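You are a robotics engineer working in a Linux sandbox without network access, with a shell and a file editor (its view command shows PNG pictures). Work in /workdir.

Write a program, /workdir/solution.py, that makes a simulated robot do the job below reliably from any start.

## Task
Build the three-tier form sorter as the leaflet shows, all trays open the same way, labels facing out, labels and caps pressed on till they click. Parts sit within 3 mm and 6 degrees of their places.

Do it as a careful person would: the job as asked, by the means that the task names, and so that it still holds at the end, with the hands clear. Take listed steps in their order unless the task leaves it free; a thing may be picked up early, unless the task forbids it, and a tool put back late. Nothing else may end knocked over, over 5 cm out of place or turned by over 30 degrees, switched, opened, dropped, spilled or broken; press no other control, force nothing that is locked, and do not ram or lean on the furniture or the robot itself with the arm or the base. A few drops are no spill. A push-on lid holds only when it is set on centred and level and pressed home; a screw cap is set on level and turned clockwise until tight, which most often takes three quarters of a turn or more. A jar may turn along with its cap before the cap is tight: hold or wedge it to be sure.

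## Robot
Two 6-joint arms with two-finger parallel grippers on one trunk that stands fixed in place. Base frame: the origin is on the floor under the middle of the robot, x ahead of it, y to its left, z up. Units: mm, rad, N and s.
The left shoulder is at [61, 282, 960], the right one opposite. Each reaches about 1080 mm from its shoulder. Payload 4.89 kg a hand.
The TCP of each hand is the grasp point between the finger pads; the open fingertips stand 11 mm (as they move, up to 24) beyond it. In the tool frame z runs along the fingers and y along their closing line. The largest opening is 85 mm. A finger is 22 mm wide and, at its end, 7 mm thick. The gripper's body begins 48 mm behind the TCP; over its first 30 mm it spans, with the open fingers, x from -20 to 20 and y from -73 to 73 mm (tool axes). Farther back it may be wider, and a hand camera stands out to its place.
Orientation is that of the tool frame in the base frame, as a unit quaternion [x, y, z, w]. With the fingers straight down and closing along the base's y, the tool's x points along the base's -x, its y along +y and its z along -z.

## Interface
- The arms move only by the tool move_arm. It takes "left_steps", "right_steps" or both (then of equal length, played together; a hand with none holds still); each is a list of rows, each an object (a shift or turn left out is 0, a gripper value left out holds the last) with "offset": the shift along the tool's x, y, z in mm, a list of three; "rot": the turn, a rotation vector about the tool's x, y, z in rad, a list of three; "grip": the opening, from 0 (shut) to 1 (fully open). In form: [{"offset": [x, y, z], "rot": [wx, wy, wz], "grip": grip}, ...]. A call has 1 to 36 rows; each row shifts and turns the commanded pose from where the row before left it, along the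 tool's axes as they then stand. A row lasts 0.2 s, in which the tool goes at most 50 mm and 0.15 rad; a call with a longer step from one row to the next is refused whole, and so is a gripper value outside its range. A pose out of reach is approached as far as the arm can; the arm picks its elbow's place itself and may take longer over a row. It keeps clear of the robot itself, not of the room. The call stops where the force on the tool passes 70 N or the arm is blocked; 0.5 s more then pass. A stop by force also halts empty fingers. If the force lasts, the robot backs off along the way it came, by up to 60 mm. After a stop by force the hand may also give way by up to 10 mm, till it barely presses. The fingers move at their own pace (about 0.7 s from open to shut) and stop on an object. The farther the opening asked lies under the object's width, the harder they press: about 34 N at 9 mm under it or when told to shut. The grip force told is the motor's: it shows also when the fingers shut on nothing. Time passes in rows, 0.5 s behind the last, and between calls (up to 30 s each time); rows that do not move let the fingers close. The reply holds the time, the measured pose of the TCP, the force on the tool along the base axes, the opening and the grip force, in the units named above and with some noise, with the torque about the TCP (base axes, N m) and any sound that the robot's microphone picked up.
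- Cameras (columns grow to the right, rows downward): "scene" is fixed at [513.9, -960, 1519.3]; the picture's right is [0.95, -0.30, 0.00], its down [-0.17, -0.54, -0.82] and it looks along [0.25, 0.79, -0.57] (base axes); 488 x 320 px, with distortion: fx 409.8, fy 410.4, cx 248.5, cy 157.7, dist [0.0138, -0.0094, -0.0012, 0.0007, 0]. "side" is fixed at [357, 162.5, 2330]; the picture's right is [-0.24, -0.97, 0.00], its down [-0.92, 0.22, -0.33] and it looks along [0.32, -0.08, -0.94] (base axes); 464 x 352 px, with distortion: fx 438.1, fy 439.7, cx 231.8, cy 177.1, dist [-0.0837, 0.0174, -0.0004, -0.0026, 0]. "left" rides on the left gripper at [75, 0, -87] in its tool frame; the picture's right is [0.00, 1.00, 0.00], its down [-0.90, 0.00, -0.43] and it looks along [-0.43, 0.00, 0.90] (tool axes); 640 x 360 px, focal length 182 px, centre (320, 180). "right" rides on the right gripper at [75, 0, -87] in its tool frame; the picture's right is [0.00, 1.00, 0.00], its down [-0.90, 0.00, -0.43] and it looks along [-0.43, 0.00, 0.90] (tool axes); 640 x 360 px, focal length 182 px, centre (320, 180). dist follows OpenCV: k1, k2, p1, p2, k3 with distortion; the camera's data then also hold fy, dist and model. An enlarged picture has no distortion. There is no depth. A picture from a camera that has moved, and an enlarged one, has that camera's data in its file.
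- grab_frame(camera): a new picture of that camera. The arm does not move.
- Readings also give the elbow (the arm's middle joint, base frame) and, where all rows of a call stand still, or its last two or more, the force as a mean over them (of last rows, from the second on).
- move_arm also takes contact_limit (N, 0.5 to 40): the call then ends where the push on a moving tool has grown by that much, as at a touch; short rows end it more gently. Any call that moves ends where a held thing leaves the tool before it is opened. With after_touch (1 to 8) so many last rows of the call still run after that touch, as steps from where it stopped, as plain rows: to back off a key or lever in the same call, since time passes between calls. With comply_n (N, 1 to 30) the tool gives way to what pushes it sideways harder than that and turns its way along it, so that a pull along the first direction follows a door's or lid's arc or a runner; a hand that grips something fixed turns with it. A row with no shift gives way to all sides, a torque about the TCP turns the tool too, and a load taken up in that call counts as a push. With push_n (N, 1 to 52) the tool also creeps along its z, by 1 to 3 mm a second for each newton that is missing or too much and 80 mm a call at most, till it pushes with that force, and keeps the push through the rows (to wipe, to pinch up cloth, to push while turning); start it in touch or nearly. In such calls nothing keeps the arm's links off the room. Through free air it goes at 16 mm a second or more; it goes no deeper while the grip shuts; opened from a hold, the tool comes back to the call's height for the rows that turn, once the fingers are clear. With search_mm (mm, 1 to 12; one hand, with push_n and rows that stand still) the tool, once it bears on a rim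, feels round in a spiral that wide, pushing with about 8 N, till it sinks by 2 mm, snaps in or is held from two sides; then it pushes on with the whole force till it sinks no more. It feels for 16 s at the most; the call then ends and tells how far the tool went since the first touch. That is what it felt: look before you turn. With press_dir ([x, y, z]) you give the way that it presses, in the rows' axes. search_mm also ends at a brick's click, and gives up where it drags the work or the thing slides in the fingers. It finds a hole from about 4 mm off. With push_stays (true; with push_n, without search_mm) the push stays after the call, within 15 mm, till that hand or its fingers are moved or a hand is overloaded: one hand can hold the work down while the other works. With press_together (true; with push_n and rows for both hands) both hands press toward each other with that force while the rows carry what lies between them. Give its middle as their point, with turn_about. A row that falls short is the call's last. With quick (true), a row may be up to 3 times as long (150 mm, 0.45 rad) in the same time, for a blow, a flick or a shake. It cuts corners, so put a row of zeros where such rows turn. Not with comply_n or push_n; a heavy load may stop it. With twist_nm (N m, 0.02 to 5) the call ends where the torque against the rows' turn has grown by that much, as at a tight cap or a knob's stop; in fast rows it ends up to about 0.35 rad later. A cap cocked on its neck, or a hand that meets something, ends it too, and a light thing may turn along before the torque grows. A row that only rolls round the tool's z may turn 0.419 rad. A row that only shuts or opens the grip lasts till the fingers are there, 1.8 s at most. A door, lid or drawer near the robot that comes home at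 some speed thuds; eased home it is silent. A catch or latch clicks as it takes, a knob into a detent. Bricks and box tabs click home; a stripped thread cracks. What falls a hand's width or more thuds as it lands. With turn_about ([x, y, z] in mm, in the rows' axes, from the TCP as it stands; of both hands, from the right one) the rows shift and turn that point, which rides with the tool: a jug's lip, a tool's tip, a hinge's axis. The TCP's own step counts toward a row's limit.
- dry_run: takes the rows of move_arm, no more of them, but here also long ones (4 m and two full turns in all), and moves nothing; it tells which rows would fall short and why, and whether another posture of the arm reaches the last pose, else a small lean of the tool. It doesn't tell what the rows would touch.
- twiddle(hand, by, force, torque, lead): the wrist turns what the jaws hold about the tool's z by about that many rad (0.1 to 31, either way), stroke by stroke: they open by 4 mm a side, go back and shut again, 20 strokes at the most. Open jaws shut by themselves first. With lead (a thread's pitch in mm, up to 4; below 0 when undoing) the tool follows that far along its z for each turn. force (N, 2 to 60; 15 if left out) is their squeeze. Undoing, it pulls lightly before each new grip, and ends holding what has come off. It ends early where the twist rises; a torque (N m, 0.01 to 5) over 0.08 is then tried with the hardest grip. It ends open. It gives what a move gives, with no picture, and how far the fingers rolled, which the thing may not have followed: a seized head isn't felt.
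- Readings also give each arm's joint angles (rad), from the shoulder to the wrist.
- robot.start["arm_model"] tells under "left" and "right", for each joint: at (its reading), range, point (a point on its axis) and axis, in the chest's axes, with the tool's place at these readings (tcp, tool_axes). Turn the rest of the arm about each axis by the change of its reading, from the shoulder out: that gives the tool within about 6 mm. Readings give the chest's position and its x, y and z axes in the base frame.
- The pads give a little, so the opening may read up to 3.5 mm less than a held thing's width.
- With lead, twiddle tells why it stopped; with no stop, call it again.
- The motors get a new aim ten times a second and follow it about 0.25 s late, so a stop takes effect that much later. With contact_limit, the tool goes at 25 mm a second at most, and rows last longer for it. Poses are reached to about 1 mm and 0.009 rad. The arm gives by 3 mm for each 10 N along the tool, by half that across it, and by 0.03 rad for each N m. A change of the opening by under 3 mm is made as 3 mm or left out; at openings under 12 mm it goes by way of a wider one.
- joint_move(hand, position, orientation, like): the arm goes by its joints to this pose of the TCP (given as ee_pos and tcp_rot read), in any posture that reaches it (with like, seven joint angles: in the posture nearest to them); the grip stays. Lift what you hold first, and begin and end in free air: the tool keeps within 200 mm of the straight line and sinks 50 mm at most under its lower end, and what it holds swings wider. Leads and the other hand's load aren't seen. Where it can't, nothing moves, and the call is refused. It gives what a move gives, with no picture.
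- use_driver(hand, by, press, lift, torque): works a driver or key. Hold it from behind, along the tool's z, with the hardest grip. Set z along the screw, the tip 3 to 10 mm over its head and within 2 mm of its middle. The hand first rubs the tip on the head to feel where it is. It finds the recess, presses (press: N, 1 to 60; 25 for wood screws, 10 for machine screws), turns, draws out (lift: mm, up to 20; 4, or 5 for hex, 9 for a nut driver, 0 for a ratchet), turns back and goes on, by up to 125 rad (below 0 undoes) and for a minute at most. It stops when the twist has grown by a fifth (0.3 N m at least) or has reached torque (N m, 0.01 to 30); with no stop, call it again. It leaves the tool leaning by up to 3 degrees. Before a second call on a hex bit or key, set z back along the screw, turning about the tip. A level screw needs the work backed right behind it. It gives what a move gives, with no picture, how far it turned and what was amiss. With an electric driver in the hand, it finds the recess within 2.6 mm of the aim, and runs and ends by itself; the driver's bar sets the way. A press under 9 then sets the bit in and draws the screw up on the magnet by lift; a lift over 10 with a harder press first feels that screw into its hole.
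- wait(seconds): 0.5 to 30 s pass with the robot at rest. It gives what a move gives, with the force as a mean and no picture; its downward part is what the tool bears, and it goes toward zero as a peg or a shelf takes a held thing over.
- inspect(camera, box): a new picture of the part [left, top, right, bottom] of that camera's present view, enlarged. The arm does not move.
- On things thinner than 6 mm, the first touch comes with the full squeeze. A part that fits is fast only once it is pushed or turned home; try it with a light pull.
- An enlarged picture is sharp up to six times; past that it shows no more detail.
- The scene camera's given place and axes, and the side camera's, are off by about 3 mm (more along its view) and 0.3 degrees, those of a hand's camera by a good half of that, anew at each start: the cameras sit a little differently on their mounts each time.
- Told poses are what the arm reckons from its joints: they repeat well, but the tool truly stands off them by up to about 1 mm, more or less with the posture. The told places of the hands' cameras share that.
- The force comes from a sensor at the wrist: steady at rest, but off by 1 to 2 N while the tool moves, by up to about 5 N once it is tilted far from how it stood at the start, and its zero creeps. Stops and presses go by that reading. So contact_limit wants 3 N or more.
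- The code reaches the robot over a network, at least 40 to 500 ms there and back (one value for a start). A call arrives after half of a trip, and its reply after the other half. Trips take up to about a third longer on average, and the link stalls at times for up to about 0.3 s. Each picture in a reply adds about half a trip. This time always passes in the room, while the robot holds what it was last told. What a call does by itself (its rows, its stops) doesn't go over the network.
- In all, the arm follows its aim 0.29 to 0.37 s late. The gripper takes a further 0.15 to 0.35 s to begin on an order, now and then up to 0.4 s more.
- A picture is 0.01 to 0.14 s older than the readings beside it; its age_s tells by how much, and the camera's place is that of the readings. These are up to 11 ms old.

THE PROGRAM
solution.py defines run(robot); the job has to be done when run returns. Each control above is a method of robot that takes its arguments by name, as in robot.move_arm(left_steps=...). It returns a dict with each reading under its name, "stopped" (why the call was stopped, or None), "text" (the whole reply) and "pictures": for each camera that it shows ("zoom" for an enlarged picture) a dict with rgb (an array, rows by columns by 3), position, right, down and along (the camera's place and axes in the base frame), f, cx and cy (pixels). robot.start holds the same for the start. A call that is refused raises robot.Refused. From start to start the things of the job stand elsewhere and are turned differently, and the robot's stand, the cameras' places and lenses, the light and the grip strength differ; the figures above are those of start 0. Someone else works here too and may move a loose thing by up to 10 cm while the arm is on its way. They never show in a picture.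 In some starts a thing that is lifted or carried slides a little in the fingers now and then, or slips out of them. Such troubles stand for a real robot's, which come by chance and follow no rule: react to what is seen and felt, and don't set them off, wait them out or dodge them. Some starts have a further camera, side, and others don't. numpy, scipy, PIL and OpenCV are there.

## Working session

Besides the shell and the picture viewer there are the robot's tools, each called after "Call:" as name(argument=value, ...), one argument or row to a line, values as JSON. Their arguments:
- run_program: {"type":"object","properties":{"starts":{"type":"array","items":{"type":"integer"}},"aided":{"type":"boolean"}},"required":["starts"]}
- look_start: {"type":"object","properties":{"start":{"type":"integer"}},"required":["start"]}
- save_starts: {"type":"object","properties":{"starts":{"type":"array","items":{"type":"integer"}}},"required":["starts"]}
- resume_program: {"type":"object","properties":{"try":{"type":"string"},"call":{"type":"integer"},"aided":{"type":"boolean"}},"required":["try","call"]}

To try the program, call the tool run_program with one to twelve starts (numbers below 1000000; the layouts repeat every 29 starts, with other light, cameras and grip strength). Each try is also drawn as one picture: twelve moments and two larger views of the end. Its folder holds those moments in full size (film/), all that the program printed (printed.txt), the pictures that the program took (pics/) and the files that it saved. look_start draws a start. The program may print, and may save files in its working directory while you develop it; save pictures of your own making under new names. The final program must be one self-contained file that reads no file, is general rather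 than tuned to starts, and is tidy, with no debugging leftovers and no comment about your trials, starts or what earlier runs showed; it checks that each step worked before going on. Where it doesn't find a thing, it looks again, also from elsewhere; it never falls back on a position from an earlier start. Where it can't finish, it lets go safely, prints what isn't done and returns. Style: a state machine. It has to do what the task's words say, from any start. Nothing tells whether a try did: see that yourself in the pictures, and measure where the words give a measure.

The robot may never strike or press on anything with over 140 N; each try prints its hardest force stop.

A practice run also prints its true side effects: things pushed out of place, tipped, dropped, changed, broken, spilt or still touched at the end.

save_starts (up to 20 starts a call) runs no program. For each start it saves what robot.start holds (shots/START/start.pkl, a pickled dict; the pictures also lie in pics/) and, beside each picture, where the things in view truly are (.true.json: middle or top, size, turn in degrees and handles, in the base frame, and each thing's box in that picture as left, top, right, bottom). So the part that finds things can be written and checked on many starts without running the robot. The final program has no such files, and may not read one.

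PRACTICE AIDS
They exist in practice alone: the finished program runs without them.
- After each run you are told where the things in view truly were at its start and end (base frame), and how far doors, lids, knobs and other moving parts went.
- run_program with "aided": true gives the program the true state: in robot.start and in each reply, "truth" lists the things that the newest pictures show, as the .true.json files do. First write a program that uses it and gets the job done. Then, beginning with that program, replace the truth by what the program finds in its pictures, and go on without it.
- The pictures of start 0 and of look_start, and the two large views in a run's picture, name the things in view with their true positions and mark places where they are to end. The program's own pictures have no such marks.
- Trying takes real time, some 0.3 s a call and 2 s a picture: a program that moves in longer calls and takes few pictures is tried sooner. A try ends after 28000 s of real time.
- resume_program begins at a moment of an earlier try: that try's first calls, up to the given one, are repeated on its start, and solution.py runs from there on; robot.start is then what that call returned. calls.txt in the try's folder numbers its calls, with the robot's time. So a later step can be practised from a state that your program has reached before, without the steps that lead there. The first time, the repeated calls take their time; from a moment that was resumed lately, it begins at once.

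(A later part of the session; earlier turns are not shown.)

Call:
run_program(
  starts=[189,190,191,192,193,194,195,196,197,198,199,200],
)

```text
start 189: the program ran to its end; ended at 1497 s after 688 calls; force stops 0; side effects: none; picture: runs/054_start189/film.png
truly, at the start (base frame, mm): blue form tray middle [863.0, 35.0, 758.0], turned 90.0 degrees; riser middle [665.0, 404.0, 784.0], turned -87.0 degrees; riser middle [706.0, -365.0, 784.0], turned -87.0 degrees; riser middle [711.0, 406.0, 784.0], turned -87.0 degrees; riser middle [894.0, 416.0, 784.0], turned -87.0 degrees; green form tray middle [825.0, 271.0, 766.0], turned 96.0 degrees; riser middle [752.0, -363.0, 784.0], turned -87.0 degrees; riser middle [757.0, 408.0, 784.0], turned -87.0 degrees; riser middle [936.0, -353.0, 784.0], turned -87.0 degrees; riser middle [798.0, -360.0, 784.0], turned -87.0 degrees; red form tray middle [813.0, -209.0, 766.0], turned -87.0 degrees; divider middle [824.0, -409.0, 768.0], turned 3.0 degrees; blue label clip middle [1004.0, 297.0, 746.0], turned 162.0 degrees; green label clip middle [669.0, 466.0, 754.0], turned -164.0 degrees; red label clip middle [850.0, 485.0, 754.0], turned 143.0 degrees; corner cap middle [932.0, 448.0, 752.0], turned 10.0 degrees
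truly, at the end (base frame, mm): blue form tray middle [864.0, 36.0, 758.0], turned 90.0 degrees; riser middle [955.0, 126.0, 872.0], turned 69.0 degrees; riser middle [955.0, -55.0, 872.0], turned 170.0 degrees; riser middle [775.0, 127.0, 872.0], turned -149.0 degrees; riser middle [954.0, 126.0, 796.0], turned 170.0 degrees; green form tray middle [865.0, 36.0, 834.0], turned 90.0 degrees; riser middle [774.0, -55.0, 796.0], turned -31.0 degrees; riser middle [774.0, 126.0, 796.0], turned -149.0 degrees; riser middle [954.0, -55.0, 796.0], turned -90.0 degrees; riser middle [775.0, -55.0, 872.0], turned 10.0 degrees; red form tray middle [866.0, 36.0, 910.0], turned 90.0 degrees; divider middle [796.0, 37.0, 916.0], turned 90.0 degrees; blue label clip middle [979.0, 35.0, 766.0], turned 90.0 degrees; green label clip middle [980.0, 35.0, 842.0], turned 90.0 degrees; red label clip middle [980.0, 36.0, 918.0], turned 90.0 degrees; corner cap middle [955.0, 127.0, 931.0], turned 130.0 degrees
Done: blue label
Done: rear left riser on the blue tray
Done: rear right riser on the blue tray
Done: front left riser on the blue tray
Done: front right riser on the blue tray
Done: green tray
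Done: green label
Done: rear left riser on the green tray
Done: rear right riser on the green tray
Done: front left riser on the green tray
Done: front right riser on the green tray
Done: red tray
Done: divider
Done: red label
Done: rear left cap on the red tray
Done: rear right cap on the red tray
Done: front left cap on the red tray
Done: front right cap on the red tray
The sorter is built.

start 190: the program ran to its end; ended at 1330 s after 599 calls; force stops 0; side effects: none; picture: runs/054_start190/film.png
truly, at the start (base frame, mm): blue form tray middle [851.0, -68.0, 758.0], turned -95.0 degrees; riser middle [719.0, 340.0, 784.0], turned -93.0 degrees; riser middle [675.0, -428.0, 784.0], turned -96.0 degrees; riser middle [765.0, 337.0, 784.0], turned -93.0 degrees; riser middle [949.0, 326.0, 784.0], turned -93.0 degrees; green form tray middle [825.0, 183.0, 766.0], turned -93.0 degrees; riser middle [721.0, -433.0, 784.0], turned -96.0 degrees; riser middle [811.0, 334.0, 784.0], turned -93.0 degrees; riser middle [904.0, -453.0, 784.0], turned -96.0 degrees; riser middle [767.0, -438.0, 784.0], turned -96.0 degrees; red form tray middle [805.0, -291.0, 766.0], turned -96.0 degrees; divider middle [784.0, -490.0, 768.0], turned -6.0 degrees; blue label clip middle [1039.0, 225.0, 746.0], turned 38.0 degrees; green label clip middle [723.0, 398.0, 754.0], turned 112.0 degrees; red label clip middle [868.0, 379.0, 754.0], turned -91.0 degrees; corner cap middle [981.0, 277.0, 749.0], turned -47.0 degrees
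truly, at the end (base frame, mm): blue form tray middle [853.0, -68.0, 758.0], turned -95.0 degrees; riser middle [771.0, 30.0, 872.0], turned -154.0 degrees; riser middle [757.0, -151.0, 872.0], turned -15.0 degrees; riser middle [771.0, 30.0, 796.0], turned -154.0 degrees; riser middle [950.0, 16.0, 796.0], turned 147.0 degrees; green form tray middle [853.0, -68.0, 834.0], turned -95.0 degrees; riser middle [936.0, -165.0, 872.0], turned 146.0 degrees; riser middle [950.0, 16.0, 872.0], turned 166.0 degrees; riser middle [935.0, -165.0, 796.0], turned -74.0 degrees; riser middle [756.0, -151.0, 796.0], turned -36.0 degrees; red form tray middle [853.0, -67.0, 910.0], turned -94.0 degrees; divider middle [923.0, -73.0, 916.0], turned -94.0 degrees; blue label clip middle [738.0, -58.0, 766.0], turned -95.0 degrees; green label clip middle [739.0, -58.0, 842.0], turned -95.0 degrees; red label clip middle [739.0, -58.0, 918.0], turned -94.0 degrees; corner cap middle [771.0, 31.0, 931.0], turned 103.0 degrees
Done: blue label
Done: rear left riser on the blue tray
Done: rear right riser on the blue tray
Done: front left riser on the blue tray
Done: front right riser on the blue tray
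Done: green tray
Done: green label
Done: rear left riser on the green tray
Done: rear right riser on the green tray
Done: front left riser on the green tray
Done: front right riser on the green tray
Done: red tray
Done: divider
Done: red label
Done: rear left cap on the red tray
Done: rear right cap on the red tray
Done: front left cap on the red tray
Done: front right cap on the red tray
The sorter is built.

start 191: the program ran to its end; ended at 1971 s after 505 calls; force stops 0; side effects: none; picture: runs/054_start191/film.png
truly, at the start (base frame, mm): blue form tray middle [822.0, 77.0, 758.0], turned -79.0 degrees; riser middle [643.0, 446.0, 784.0], turned -85.0 degrees; riser middle [710.0, -329.0, 784.0], turned -85.0 degrees; riser middle [689.0, 451.0, 784.0], turned -85.0 degrees; riser middle [872.0, 468.0, 784.0], turned -85.0 degrees; green form tray middle [771.0, 308.0, 766.0], turned -85.0 degrees; riser middle [755.0, -326.0, 784.0], turned -85.0 degrees; riser middle [735.0, 455.0, 784.0], turned -85.0 degrees; riser middle [939.0, -310.0, 784.0], turned -85.0 degrees; riser middle [801.0, -322.0, 784.0], turned -85.0 degrees; red form tray middle [812.0, -170.0, 766.0], turned -85.0 degrees; divider middle [828.0, -370.0, 768.0], turned 5.0 degrees; blue label clip middle [842.0, 516.0, 758.0], turned 5.0 degrees; green label clip middle [664.0, 532.0, 751.0], turned 9.0 degrees; red label clip middle [753.0, 507.0, 758.0], turned 5.0 degrees; corner cap middle [933.0, 399.0, 749.0], turned 62.0 degrees
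truly, at the end (base frame, mm): blue form tray middle [824.0, 76.0, 758.0], turned -79.0 degrees; riser middle [643.0, 446.0, 784.0], turned -85.0 degrees; riser middle [710.0, -329.0, 784.0], turned -85.0 degrees; riser middle [689.0, 451.0, 784.0], turned -85.0 degrees; riser middle [895.0, 183.0, 796.0], turned 91.0 degrees; green form tray middle [771.0, 308.0, 766.0], turned -85.0 degrees; riser middle [753.0, -30.0, 796.0], turned -40.0 degrees; riser middle [719.0, 149.0, 796.0], turned -137.0 degrees; riser middle [929.0, 4.0, 796.0], turned -59.0 degrees; riser middle [801.0, -322.0, 784.0], turned -85.0 degrees; red form tray middle [812.0, -170.0, 766.0], turned -85.0 degrees; divider middle [828.0, -370.0, 768.0], turned 5.0 degrees; blue label clip middle [711.0, 55.0, 766.0], turned -79.0 degrees; green label clip middle [664.0, 532.0, 751.0], turned 9.0 degrees; red label clip middle [724.0, 317.0, 762.0], turned 11.0 degrees; corner cap middle [933.0, 399.0, 749.0], turned 62.0 degrees
Done: blue label
Done: rear left riser on the blue tray
Done: rear right riser on the blue tray
Done: front left riser on the blue tray
Done: front right riser on the blue tray
Undone: front left riser on the blue tray
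Undone: rear right riser on the blue tray
Undone: rear left riser on the blue tray
Setback: the riser was not gripped as meant
Not done: rear left riser on the blue tray, rear right riser on the blue tray, front left riser on the blue tray, green tray, green label, rear left riser on the green tray, rear right riser on the green tray, front left riser on the green tray, front right riser on the green tray, red tray, divider, red label, rear left cap on the red tray, rear right cap on the red tray, front left cap on the red tray, front right cap on the red tray

start 192: the program ran to its end; ended at 1097 s after 551 calls; force stops 0; side effects: none; picture: runs/054_start192/film.png
truly, at the start (base frame, mm): blue form tray middle [834.0, 15.0, 758.0], turned -90.0 degrees; riser middle [697.0, 399.0, 784.0], turned -90.0 degrees; riser middle [696.0, -377.0, 784.0], turned -88.0 degrees; riser middle [743.0, 399.0, 784.0], turned -90.0 degrees; riser middle [927.0, 400.0, 784.0], turned -90.0 degrees; green form tray middle [812.0, 250.0, 766.0], turned -90.0 degrees; riser middle [742.0, -375.0, 784.0], turned -88.0 degrees; riser middle [789.0, 400.0, 784.0], turned -90.0 degrees; riser middle [926.0, -368.0, 784.0], turned -88.0 degrees; riser middle [788.0, -374.0, 784.0], turned -88.0 degrees; red form tray middle [804.0, -223.0, 766.0], turned -88.0 degrees; divider middle [813.0, -423.0, 768.0], turned 2.0 degrees; blue label clip middle [1012.0, 334.0, 746.0], turned 9.0 degrees; green label clip middle [722.0, 449.0, 758.0], turned 0.0 degrees; red label clip middle [662.0, 477.0, 750.0], turned 91.0 degrees; corner cap middle [988.0, 237.0, 749.0], turned -176.0 degrees
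truly, at the end (base frame, mm): blue form tray middle [834.0, 14.0, 758.0], turned -90.0 degrees; riser middle [744.0, 104.0, 872.0], turned 130.0 degrees; riser middle [746.0, -78.0, 872.0], turned -10.0 degrees; riser middle [744.0, 105.0, 796.0], turned 110.0 degrees; riser middle [924.0, 106.0, 796.0], turned 150.0 degrees; green form tray middle [834.0, 14.0, 834.0], turned -90.0 degrees; riser middle [745.0, -77.0, 796.0], turned -30.0 degrees; riser middle [924.0, 106.0, 872.0], turned 51.0 degrees; riser middle [925.0, -76.0, 796.0], turned -69.0 degrees; riser middle [926.0, -76.0, 872.0], turned 130.0 degrees; red form tray middle [835.0, 14.0, 910.0], turned -89.0 degrees; divider middle [904.0, 15.0, 916.0], turned 91.0 degrees; blue label clip middle [719.0, 14.0, 766.0], turned -90.0 degrees; green label clip middle [720.0, 13.0, 842.0], turned -89.0 degrees; red label clip middle [720.0, 13.0, 918.0], turned -89.0 degrees; corner cap middle [746.0, -78.0, 931.0], turned -7.0 degrees
Done: blue label
Done: rear left riser on the blue tray
Done: rear right riser on the blue tray
Done: front left riser on the blue tray
Done: front right riser on the blue tray
Done: green tray
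Done: green label
Done: rear left riser on the green tray
Done: rear right riser on the green tray
Done: front left riser on the green tray
Done: front right riser on the green tray
Done: red tray
Done: divider
Done: red label
Done: rear left cap on the red tray
Done: rear right cap on the red tray
Done: front left cap on the red tray
Done: front right cap on the red tray
The sorter is built.

start 193: the program ran to its end; ended at 1309 s after 628 calls; force stops 0; side effects: none; picture: runs/054_start193/film.png
truly, at the start (base frame, mm): blue form tray middle [795.0, 63.0, 758.0], turned -85.0 degrees; riser middle [706.0, 450.0, 784.0], turned -91.0 degrees; riser middle [691.0, -333.0, 784.0], turned -90.0 degrees; riser middle [752.0, 449.0, 784.0], turned -91.0 degrees; riser middle [936.0, 446.0, 784.0], turned -91.0 degrees; green form tray middle [818.0, 298.0, 766.0], turned -91.0 degrees; riser middle [737.0, -333.0, 784.0], turned -90.0 degrees; riser middle [798.0, 448.0, 784.0], turned -91.0 degrees; riser middle [921.0, -335.0, 784.0], turned -90.0 degrees; riser middle [783.0, -334.0, 784.0], turned -90.0 degrees; red form tray middle [806.0, -184.0, 766.0], turned -90.0 degrees; divider middle [805.0, -384.0, 768.0], turned 0.0 degrees; blue label clip middle [912.0, 496.0, 758.0], turned -1.0 degrees; green label clip middle [679.0, 534.0, 752.0], turned 124.0 degrees; red label clip middle [843.0, 499.0, 754.0], turned 98.0 degrees; corner cap middle [1000.0, 460.0, 749.0], turned 34.0 degrees
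truly, at the end (base frame, mm): blue form tray middle [795.0, 64.0, 758.0], turned -85.0 degrees; riser middle [698.0, 146.0, 796.0], turned -144.0 degrees; riser middle [714.0, -35.0, 872.0], turned 16.0 degrees; riser middle [698.0, 146.0, 872.0], turned 176.0 degrees; riser middle [877.0, 162.0, 796.0], turned -45.0 degrees; green form tray middle [795.0, 64.0, 834.0], turned -85.0 degrees; riser middle [714.0, -35.0, 796.0], turned -26.0 degrees; riser middle [877.0, 162.0, 872.0], turned -3.0 degrees; riser middle [893.0, -19.0, 796.0], turned -65.0 degrees; riser middle [893.0, -19.0, 872.0], turned 135.0 degrees; red form tray middle [795.0, 63.0, 910.0], turned -85.0 degrees; divider middle [865.0, 70.0, 916.0], turned 95.0 degrees; blue label clip middle [681.0, 54.0, 766.0], turned -85.0 degrees; green label clip middle [681.0, 54.0, 842.0], turned -85.0 degrees; red label clip middle [681.0, 53.0, 918.0], turned -85.0 degrees; corner cap middle [877.0, 162.0, 931.0], turned 114.0 degrees
Setback: the left arm fell short: stopped in row 14 (left hand): the held thing left the tool; the commanded pose is now the measured one
The blue label has slipped out of the left hand
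Done: blue label
Done: rear left riser on the blue tray
Done: rear right riser on the blue tray
Done: front left riser on the blue tray
Done: front right riser on the blue tray
Done: green tray
Done: green label
Done: rear left riser on the green tray
Done: rear right riser on the green tray
Done: front left riser on the green tray
Done: front right riser on the green tray
Done: red tray
Done: divider
Setback: the left arm fell short: stopped in row 16 (left hand): the held thing left the tool; the commanded pose is now the measured one
The red label has slipped out of the left hand
Done: red label
Done: rear left cap on the red tray
Done: rear right cap on the red tray
Done: front left cap on the red tray
Done: front right cap on the red tray
The sorter is built.

start 194: the program ran to its end; ended at 1204 s after 667 calls; force stops 0; side effects: none; picture: runs/054_start194/film.png
truly, at the start (base frame, mm): blue form tray middle [820.0, 11.0, 758.0], turned -95.0 degrees; riser middle [664.0, 410.0, 784.0], turned -92.0 degrees; riser middle [696.0, -386.0, 784.0], turned -86.0 degrees; riser middle [710.0, 408.0, 784.0], turned -92.0 degrees; riser middle [894.0, 400.0, 784.0], turned -92.0 degrees; green form tray middle [772.0, 255.0, 766.0], turned -92.0 degrees; riser middle [742.0, -383.0, 784.0], turned -86.0 degrees; riser middle [756.0, 406.0, 784.0], turned -92.0 degrees; riser middle [925.0, -370.0, 784.0], turned -86.0 degrees; riser middle [788.0, -380.0, 784.0], turned -86.0 degrees; red form tray middle [800.0, -229.0, 766.0], turned -86.0 degrees; divider middle [814.0, -428.0, 768.0], turned 4.0 degrees; blue label clip middle [981.0, 462.0, 746.0], turned -160.0 degrees; green label clip middle [700.0, 476.0, 754.0],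 turned 120.0 degrees; red label clip middle [781.0, 455.0, 758.0], turned -2.0 degrees; corner cap middle [967.0, 233.0, 749.0], turned -113.0 degrees
truly, at the end (base frame, mm): blue form tray middle [820.0, 10.0, 758.0], turned -95.0 degrees; riser middle [740.0, 108.0, 872.0], turned -90.0 degrees; riser middle [723.0, -73.0, 872.0], turned 4.0 degrees; riser middle [918.0, 92.0, 872.0], turned 65.0 degrees; riser middle [918.0, 92.0, 796.0], turned 149.0 degrees; green form tray middle [820.0, 9.0, 834.0], turned -95.0 degrees; riser middle [722.0, -73.0, 796.0], turned -36.0 degrees; riser middle [739.0, 109.0, 796.0], turned -135.0 degrees; riser middle [901.0, -89.0, 796.0], turned -75.0 degrees; riser middle [902.0, -89.0, 872.0], turned 158.0 degrees; red form tray middle [821.0, 9.0, 910.0], turned -95.0 degrees; divider middle [890.0, 3.0, 916.0], turned -95.0 degrees; blue label clip middle [706.0, 20.0, 766.0], turned -95.0 degrees; green label clip middle [706.0, 20.0, 842.0], turned -95.0 degrees; red label clip middle [706.0, 20.0, 918.0], turned -95.0 degrees; corner cap middle [723.0, -73.0, 931.0], turned -118.0 degrees
Setback: the blue label is not where it was
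Done: blue label
Done: rear left riser on the blue tray
Done: rear right riser on the blue tray
Done: front left riser on the blue tray
Done: front right riser on the blue tray
Done: green tray
Done: green label
Done: rear left riser on the green tray
Done: rear right riser on the green tray
Setback: the left arm fell short: stopped in row 9 (left hand): the held thing left the tool; the commanded pose is now the measured one
The riser has slipped out of the left hand
Setback: the left arm fell short: stopped in row 4 (left hand): the held thing left the tool; the commanded pose is now the measured one
The riser has slipped out of the left hand
Setback: the left arm fell short: stopped in row 4 (left hand): the held thing left the tool; the commanded pose is now the measured one
The riser has slipped out of the left hand
Setback: the left arm fell short: stopped in row 4 (left hand): the held thing left the tool; the commanded pose is now the measured one
The riser has slipped out of the left hand
Done: front left riser on the green tray
Done: front right riser on the green tray
Done: red tray
Done: divider
Done: red label
Done: rear left cap on the red tray
Done: rear right cap on the red tray
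Done: front left cap on the red tray
Done: front right cap on the red tray
The sorter is built.

start 195: the program ran to its end; ended at 1409 s after 620 calls; force stops 0; side effects: none; picture: runs/054_start195/film.png
truly, at the start (base frame, mm): blue form tray middle [854.0, -9.0, 758.0], turned -93.0 degrees; riser middle [750.0, 375.0, 784.0], turned -93.0 degrees; riser middle [707.0, -394.0, 784.0], turned -93.0 degrees; riser middle [796.0, 372.0, 784.0], turned -93.0 degrees; riser middle [980.0, 362.0, 784.0], turned -93.0 degrees; green form tray middle [856.0, 218.0, 766.0], turned -93.0 degrees; riser middle [753.0, -397.0, 784.0], turned -93.0 degrees; riser middle [842.0, 369.0, 784.0], turned -93.0 degrees; riser middle [936.0, -407.0, 784.0], turned -93.0 degrees; riser middle [798.0, -399.0, 784.0], turned -93.0 degrees; red form tray middle [830.0, -251.0, 766.0], turned -93.0 degrees; divider middle [819.0, -451.0, 768.0], turned -3.0 degrees; blue label clip middle [957.0, 413.0, 758.0], turned -3.0 degrees; green label clip middle [733.0, 449.0, 754.0], turned -114.0 degrees; red label clip middle [793.0, 432.0, 754.0], turned 162.0 degrees; corner cap middle [1039.0, 253.0, 749.0], turned -157.0 degrees
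truly, at the end (base frame, mm): blue form tray middle [854.0, -9.0, 758.0], turned -93.0 degrees; riser middle [770.0, 87.0, 796.0], turned -153.0 degrees; riser middle [760.0, -95.0, 872.0], turned 6.0 degrees; riser middle [770.0, 87.0, 872.0], turned 167.0 degrees; riser middle [949.0, 76.0, 796.0], turned -172.0 degrees; green form tray middle [854.0, -9.0, 834.0], turned -93.0 degrees; riser middle [760.0, -95.0, 796.0], turned -34.0 degrees; riser middle [949.0, 76.0, 872.0], turned 106.0 degrees; riser middle [938.0, -105.0, 796.0], turned -73.0 degrees; riser middle [939.0, -105.0, 872.0], turned 127.0 degrees; red form tray middle [854.0, -9.0, 910.0], turned -93.0 degrees; divider middle [925.0, -12.0, 916.0], turned 86.0 degrees; blue label clip middle [739.0, -3.0, 766.0], turned -93.0 degrees; green label clip middle [740.0, -2.0, 842.0], turned -93.0 degrees; red label clip middle [740.0, -2.0, 918.0], turned -93.0 degrees; corner cap middle [760.0, -95.0, 931.0], turned 125.0 degrees
Done: blue label
Done: rear left riser on the blue tray
Done: rear right riser on the blue tray
Done: front left riser on the blue tray
Done: front right riser on the blue tray
Done: green tray
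Done: green label
Done: rear left riser on the green tray
Done: rear right riser on the green tray
Done: front left riser on the green tray
Done: front right riser on the green tray
Done: red tray
Done: divider
Done: red label
Done: rear left cap on the red tray
Done: rear right cap on the red tray
Done: front left cap on the red tray
Done: front right cap on the red tray
The sorter is built.

start 196: the program ran to its end; ended at 1266 s after 619 calls; force stops 0; side effects: none; picture: runs/054_start196/film.png
truly, at the start (base frame, mm): blue form tray middle [881.0, 123.0, 758.0], turned -83.0 degrees; riser middle [691.0, 503.0, 784.0], turned -86.0 degrees; riser middle [764.0, -266.0, 784.0], turned -84.0 degrees; riser middle [737.0, 506.0, 784.0], turned -86.0 degrees; riser middle [921.0, 519.0, 784.0], turned -86.0 degrees; green form tray middle [817.0, 362.0, 766.0], turned -86.0 degrees; riser middle [809.0, -262.0, 784.0], turned -84.0 degrees; riser middle [783.0, 510.0, 784.0], turned -86.0 degrees; riser middle [992.0, -242.0, 784.0], turned -84.0 degrees; riser middle [855.0, -257.0, 784.0], turned -84.0 degrees; red form tray middle [862.0, -105.0, 766.0], turned -84.0 degrees; divider middle [883.0, -304.0, 768.0], turned 6.0 degrees; blue label clip middle [1043.0, 513.0, 746.0], turned -69.0 degrees; green label clip middle [885.0, 580.0, 754.0], turned -35.0 degrees; red label clip middle [933.0, 600.0, 753.0], turned -96.0 degrees; corner cap middle [875.0, 490.0, 757.0], turned -84.0 degrees
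truly, at the end (base frame, mm): blue form tray middle [881.0, 123.0, 758.0], turned -83.0 degrees; riser middle [782.0, 203.0, 872.0], turned 177.0 degrees; riser middle [804.0, 22.0, 872.0], turned 16.0 degrees; riser middle [960.0, 225.0, 872.0], turned 78.0 degrees; riser middle [959.0, 225.0, 796.0], turned 157.0 degrees; green form tray middle [882.0, 124.0, 834.0], turned -83.0 degrees; riser middle [804.0, 22.0, 796.0], turned 17.0 degrees; riser middle [781.0, 202.0, 796.0], turned -142.0 degrees; riser middle [982.0, 45.0, 796.0], turned -4.0 degrees; riser middle [982.0, 45.0, 872.0], turned 16.0 degrees; red form tray middle [882.0, 123.0, 910.0], turned -83.0 degrees; divider middle [951.0, 131.0, 916.0], turned -83.0 degrees; blue label clip middle [768.0, 109.0, 766.0], turned -83.0 degrees; green label clip middle [768.0, 109.0, 842.0], turned -83.0 degrees; red label clip middle [768.0, 109.0, 918.0], turned -83.0 degrees; corner cap middle [960.0, 225.0, 931.0], turned 140.0 degrees
Done: blue label
Done: rear left riser on the blue tray
Done: rear right riser on the blue tray
Done: front left riser on the blue tray
Done: front right riser on the blue tray
Done: green tray
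Done: green label
Done: rear left riser on the green tray
Done: rear right riser on the green tray
Done: front left riser on the green tray
Done: front right riser on the green tray
Done: red tray
Done: divider
Done: red label
Done: rear left cap on the red tray
Done: rear right cap on the red tray
Done: front left cap on the red tray
Done: front right cap on the red tray
The sorter is built.

start 197: the program ran to its end; ended at 1063 s after 550 calls; force stops 0; side effects: none; picture: runs/054_start197/film.png
truly, at the start (base frame, mm): blue form tray middle [830.0, 96.0, 758.0], turned -86.0 degrees; riser middle [665.0, 475.0, 784.0], turned -88.0 degrees; riser middle [686.0, -311.0, 784.0], turned -87.0 degrees; riser middle [711.0, 477.0, 784.0], turned -88.0 degrees; riser middle [895.0, 485.0, 784.0], turned -88.0 degrees; green form tray middle [770.0, 338.0, 766.0], turned 98.0 degrees; riser middle [732.0, -309.0, 784.0], turned -87.0 degrees; riser middle [757.0, 479.0, 784.0], turned -88.0 degrees; riser middle [916.0, -298.0, 784.0], turned -87.0 degrees; riser middle [778.0, -306.0, 784.0], turned -87.0 degrees; red form tray middle [792.0, -155.0, 766.0], turned -87.0 degrees; divider middle [804.0, -355.0, 768.0], turned 3.0 degrees; blue label clip middle [890.0, 531.0, 754.0], turned -38.0 degrees; green label clip middle [696.0, 542.0, 754.0], turned 50.0 degrees; red label clip middle [783.0, 565.0, 752.0], turned -68.0 degrees; corner cap middle [947.0, 479.0, 749.0], turned -125.0 degrees
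truly, at the end (base frame, mm): blue form tray middle [832.0, 96.0, 758.0], turned -86.0 degrees; riser middle [737.0, 180.0, 872.0], turned 175.0 degrees; riser middle [749.0, -1.0, 872.0], turned 14.0 degrees; riser middle [916.0, 193.0, 872.0], turned 33.0 degrees; riser middle [916.0, 193.0, 796.0], turned -166.0 degrees; green form tray middle [833.0, 96.0, 834.0], turned -86.0 degrees; riser middle [749.0, -1.0, 796.0], turned -27.0 degrees; riser middle [736.0, 181.0, 796.0], turned -146.0 degrees; riser middle [929.0, 12.0, 796.0], turned -86.0 degrees; riser middle [929.0, 11.0, 872.0], turned -166.0 degrees; red form tray middle [833.0, 95.0, 910.0], turned -86.0 degrees; divider middle [902.0, 101.0, 916.0], turned 94.0 degrees; blue label clip middle [717.0, 88.0, 766.0], turned -86.0 degrees; green label clip middle [718.0, 88.0, 842.0], turned -86.0 degrees; red label clip middle [719.0, 88.0, 918.0], turned -86.0 degrees; corner cap middle [917.0, 192.0, 931.0], turned 138.0 degrees
Done: blue label
Done: rear left riser on the blue tray
Done: rear right riser on the blue tray
Done: front left riser on the blue tray
Done: front right riser on the blue tray
Done: green tray
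Done: green label
Done: rear left riser on the green tray
Done: rear right riser on the green tray
Done: front left riser on the green tray
Done: front right riser on the green tray
Done: red tray
Done: divider
Done: red label
Done: rear left cap on the red tray
Done: rear right cap on the red tray
Done: front left cap on the red tray
Done: front right cap on the red tray
The sorter is built.

start 198: the program ran to its end; ended at 1235 s after 588 calls; force stops 0; side effects: none; picture: runs/054_start198/film.png
truly, at the start (base frame, mm): blue form tray middle [821.0, 57.0, 758.0], turned -87.0 degrees; riser middle [696.0, 431.0, 784.0], turned -88.0 degrees; riser middle [720.0, -339.0, 784.0], turned -88.0 degrees; riser middle [742.0, 432.0, 784.0], turned -88.0 degrees; riser middle [926.0, 438.0, 784.0], turned -88.0 degrees; green form tray middle [816.0, 285.0, 766.0], turned -88.0 degrees; riser middle [766.0, -337.0, 784.0], turned -88.0 degrees; riser middle [788.0, 434.0, 784.0], turned -88.0 degrees; riser middle [950.0, -331.0, 784.0], turned -88.0 degrees; riser middle [812.0, -336.0, 784.0], turned -88.0 degrees; red form tray middle [830.0, -185.0, 766.0], turned -88.0 degrees; divider middle [837.0, -385.0, 768.0], turned 2.0 degrees; blue label clip middle [1105.0, 427.0, 746.0], turned 91.0 degrees; green label clip middle [829.0, 504.0, 754.0], turned 99.0 degrees; red label clip middle [893.0, 522.0, 751.0], turned -167.0 degrees; corner cap middle [966.0, 430.0, 749.0], turned -148.0 degrees
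truly, at the end (base frame, mm): blue form tray middle [821.0, 57.0, 758.0], turned -87.0 degrees; riser middle [727.0, 142.0, 872.0], turned 173.0 degrees; riser middle [737.0, -39.0, 796.0], turned -28.0 degrees; riser middle [727.0, 143.0, 796.0], turned -146.0 degrees; riser middle [907.0, 153.0, 796.0], turned -47.0 degrees; green form tray middle [822.0, 57.0, 834.0], turned -87.0 degrees; riser middle [737.0, -39.0, 872.0], turned 14.0 degrees; riser middle [906.0, 153.0, 872.0], turned 34.0 degrees; riser middle [917.0, -28.0, 796.0], turned -87.0 degrees; riser middle [917.0, -28.0, 872.0], turned 133.0 degrees; red form tray middle [822.0, 56.0, 910.0], turned -86.0 degrees; divider middle [891.0, 61.0, 916.0], turned 94.0 degrees; blue label clip middle [707.0, 51.0, 766.0], turned -87.0 degrees; green label clip middle [707.0, 51.0, 842.0], turned -87.0 degrees; red label clip middle [707.0, 49.0, 918.0], turned -86.0 degrees; corner cap middle [906.0, 153.0, 931.0], turned 91.0 degrees
Done: blue label
Done: rear left riser on the blue tray
Done: rear right riser on the blue tray
Done: front left riser on the blue tray
Done: front right riser on the blue tray
Done: green tray
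Done: green label
Done: rear left riser on the green tray
Done: rear right riser on the green tray
Done: front left riser on the green tray
Done: front right riser on the green tray
Done: red tray
Done: divider
Done: red label
Done: rear left cap on the red tray
Done: rear right cap on the red tray
Done: front left cap on the red tray
Done: front right cap on the red tray
The sorter is built.

start 199: the program ran to its end; ended at 1199 s after 584 calls; force stops 0; side effects: none; picture: runs/054_start199/film.png
truly, at the start (base frame, mm): blue form tray middle [844.0, 93.0, 758.0], turned -86.0 degrees; riser middle [680.0, 455.0, 784.0], turned -79.0 degrees; riser middle [727.0, -290.0, 784.0], turned -91.0 degrees; riser middle [726.0, 464.0, 784.0], turned -79.0 degrees; riser middle [907.0, 497.0, 784.0], turned -79.0 degrees; green form tray middle [821.0, 329.0, 766.0], turned -79.0 degrees; riser middle [773.0, -290.0, 784.0], turned -91.0 degrees; riser middle [771.0, 472.0, 784.0], turned -79.0 degrees; riser middle [957.0, -293.0, 784.0], turned -91.0 degrees; riser middle [819.0, -291.0, 784.0], turned -91.0 degrees; red form tray middle [844.0, -141.0, 766.0], turned -91.0 degrees; divider middle [842.0, -341.0, 768.0], turned -1.0 degrees; blue label clip middle [1039.0, 374.0, 746.0], turned -142.0 degrees; green label clip middle [696.0, 509.0, 758.0], turned 11.0 degrees; red label clip middle [894.0, 559.0, 754.0], turned -156.0 degrees; corner cap middle [954.0, 469.0, 749.0], turned -14.0 degrees
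truly, at the end (base frame, mm): blue form tray middle [844.0, 93.0, 758.0], turned -86.0 degrees; riser middle [749.0, 177.0, 872.0], turned -106.0 degrees; riser middle [762.0, -4.0, 872.0], turned 14.0 degrees; riser middle [928.0, 190.0, 872.0], turned 34.0 degrees; riser middle [928.0, 190.0, 796.0], turned 155.0 degrees; green form tray middle [845.0, 93.0, 834.0], turned -86.0 degrees; riser middle [761.0, -4.0, 796.0], turned -28.0 degrees; riser middle [749.0, 178.0, 796.0], turned -126.0 degrees; riser middle [941.0, 8.0, 796.0], turned -66.0 degrees; riser middle [941.0, 8.0, 872.0], turned -167.0 degrees; red form tray middle [845.0, 93.0, 910.0], turned -86.0 degrees; divider middle [915.0, 97.0, 916.0], turned -86.0 degrees; blue label clip middle [729.0, 85.0, 766.0], turned -86.0 degrees; green label clip middle [730.0, 85.0, 842.0], turned -86.0 degrees; red label clip middle [731.0, 85.0, 918.0], turned -87.0 degrees; corner cap middle [749.0, 177.0, 931.0], turned 137.0 degrees
Done: blue label
Done: rear left riser on the blue tray
Done: rear right riser on the blue tray
Done: front left riser on the blue tray
Done: front right riser on the blue tray
Done: green tray
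Done: green label
Done: rear left riser on the green tray
Done: rear right riser on the green tray
Done: front left riser on the green tray
Done: front right riser on the green tray
Done: red tray
Done: divider
Done: red label
Done: rear left cap on the red tray
Setback: the cap is not where it was
Done: rear right cap on the red tray
Done: front left cap on the red tray
Done: front right cap on the red tray
The sorter is built.

start 200: the program ran to its end; ended at 1540 s after 757 calls; force stops 0; side effects: none; picture: runs/054_start200/film.png
truly, at the start (base frame, mm): blue form tray middle [829.0, 58.0, 758.0], turned -92.0 degrees; riser middle [725.0, 450.0, 784.0], turned -88.0 degrees; riser middle [738.0, -337.0, 784.0], turned -86.0 degrees; riser middle [771.0, 451.0, 784.0], turned -88.0 degrees; riser middle [955.0, 456.0, 784.0], turned -88.0 degrees; green form tray middle [844.0, 303.0, 766.0], turned -88.0 degrees; riser middle [784.0, -333.0, 784.0], turned -86.0 degrees; riser middle [817.0, 452.0, 784.0], turned -88.0 degrees; riser middle [967.0, -319.0, 784.0], turned -86.0 degrees; riser middle [829.0, -330.0, 784.0], turned -86.0 degrees; red form tray middle [841.0, -179.0, 766.0], turned -86.0 degrees; divider middle [856.0, -378.0, 768.0], turned 4.0 degrees; blue label clip middle [929.0, 505.0, 758.0], turned 2.0 degrees; green label clip middle [730.0, 516.0, 754.0], turned 110.0 degrees; red label clip middle [855.0, 531.0, 754.0], turned -120.0 degrees; corner cap middle [863.0, 453.0, 767.0], turned -178.0 degrees
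truly, at the end (base frame, mm): blue form tray middle [828.0, 58.0, 758.0], turned -92.0 degrees; riser middle [742.0, 152.0, 796.0], turned -130.0 degrees; riser middle [736.0, -30.0, 796.0], turned -33.0 degrees; riser middle [743.0, 152.0, 872.0], turned -172.0 degrees; riser middle [922.0, 146.0, 796.0], turned 149.0 degrees; green form tray middle [829.0, 58.0, 834.0], turned -92.0 degrees; riser middle [736.0, -30.0, 872.0], turned -13.0 degrees; riser middle [922.0, 146.0, 872.0], turned 48.0 degrees; riser middle [916.0, -36.0, 796.0], turned -72.0 degrees; riser middle [916.0, -36.0, 872.0], turned 148.0 degrees; red form tray middle [829.0, 58.0, 910.0], turned -92.0 degrees; divider middle [899.0, 55.0, 916.0], turned 88.0 degrees; blue label clip middle [714.0, 62.0, 766.0], turned -92.0 degrees; green label clip middle [714.0, 62.0, 842.0], turned -92.0 degrees; red label clip middle [714.0, 61.0, 918.0], turned -92.0 degrees; corner cap middle [742.0, 152.0, 931.0], turned -2.0 degrees
Setback: a rack is not seen
Done: blue label
Done: rear left riser on the blue tray
Done: rear right riser on the blue tray
Done: front left riser on the blue tray
Done: front right riser on the blue tray
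Done: green tray
Done: green label
Done: rear left riser on the green tray
Done: rear right riser on the green tray
Done: front left riser on the green tray
Done: front right riser on the green tray
Done: red tray
Done: divider
Done: red label
Done: rear left cap on the red tray
Done: rear right cap on the red tray
Done: front left cap on the red tray
Done: front right cap on the red tray
The sorter is built.
```

```bash
cd /workdir && cmp solution.py old/final_054.py && echo same && wc -l solution.py dev/*.py && ls runs/054_start191 && cat runs/054_start191/printed.txt && ls runs/054_start191/pics | wc -l
```

```text
same
  2739 solution.py
   177 dev/a_math.py
   115 dev/b_shape.py
    41 dev/base0.py
   245 dev/c_view.py
   102 dev/d_parts.py
    28 dev/e1.py
     4 dev/e10.py
     5 dev/e11.py
    13 dev/e12.py
     3 dev/e13.py
    25 dev/e2.py
     6 dev/e3.py
    28 dev/e4.py
    36 dev/e5.py
    29 dev/e6.py
    34 dev/e7.py
    21 dev/e8.py
     3 dev/e9.py
   101 dev/e_kinds.py
   466 dev/f_find.py
   185 dev/g_arm.py
   141 dev/h_bench.py
   385 dev/i_plan.py
   429 dev/j_eyes.py
   423 dev/k_work.py
    71 dev/x_rig.py
    94 dev/z_dev.py
  5949 total
calls.txt
film
film.png
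pics
printed.txt
solution.py
Done: blue label
Done: rear left riser on the blue tray
Done: rear right riser on the blue tray
Done: front left riser on the blue tray
Done: front right riser on the blue tray
Undone: front left riser on the blue tray
Undone: rear right riser on the blue tray
Undone: rear left riser on the blue tray
Setback: the riser was not gripped as meant
Not done: rear left riser on the blue tray, rear right riser on the blue tray, front left riser on the blue tray, green tray, green label, rear left riser on the green tray, rear right riser on the green tray, front left riser on the green tray, front right riser on the green tray, red tray, divider, red label, rear left cap on the red tray, rear right cap on the red tray, front left cap on the red tray, front right cap on the red tray
322
```

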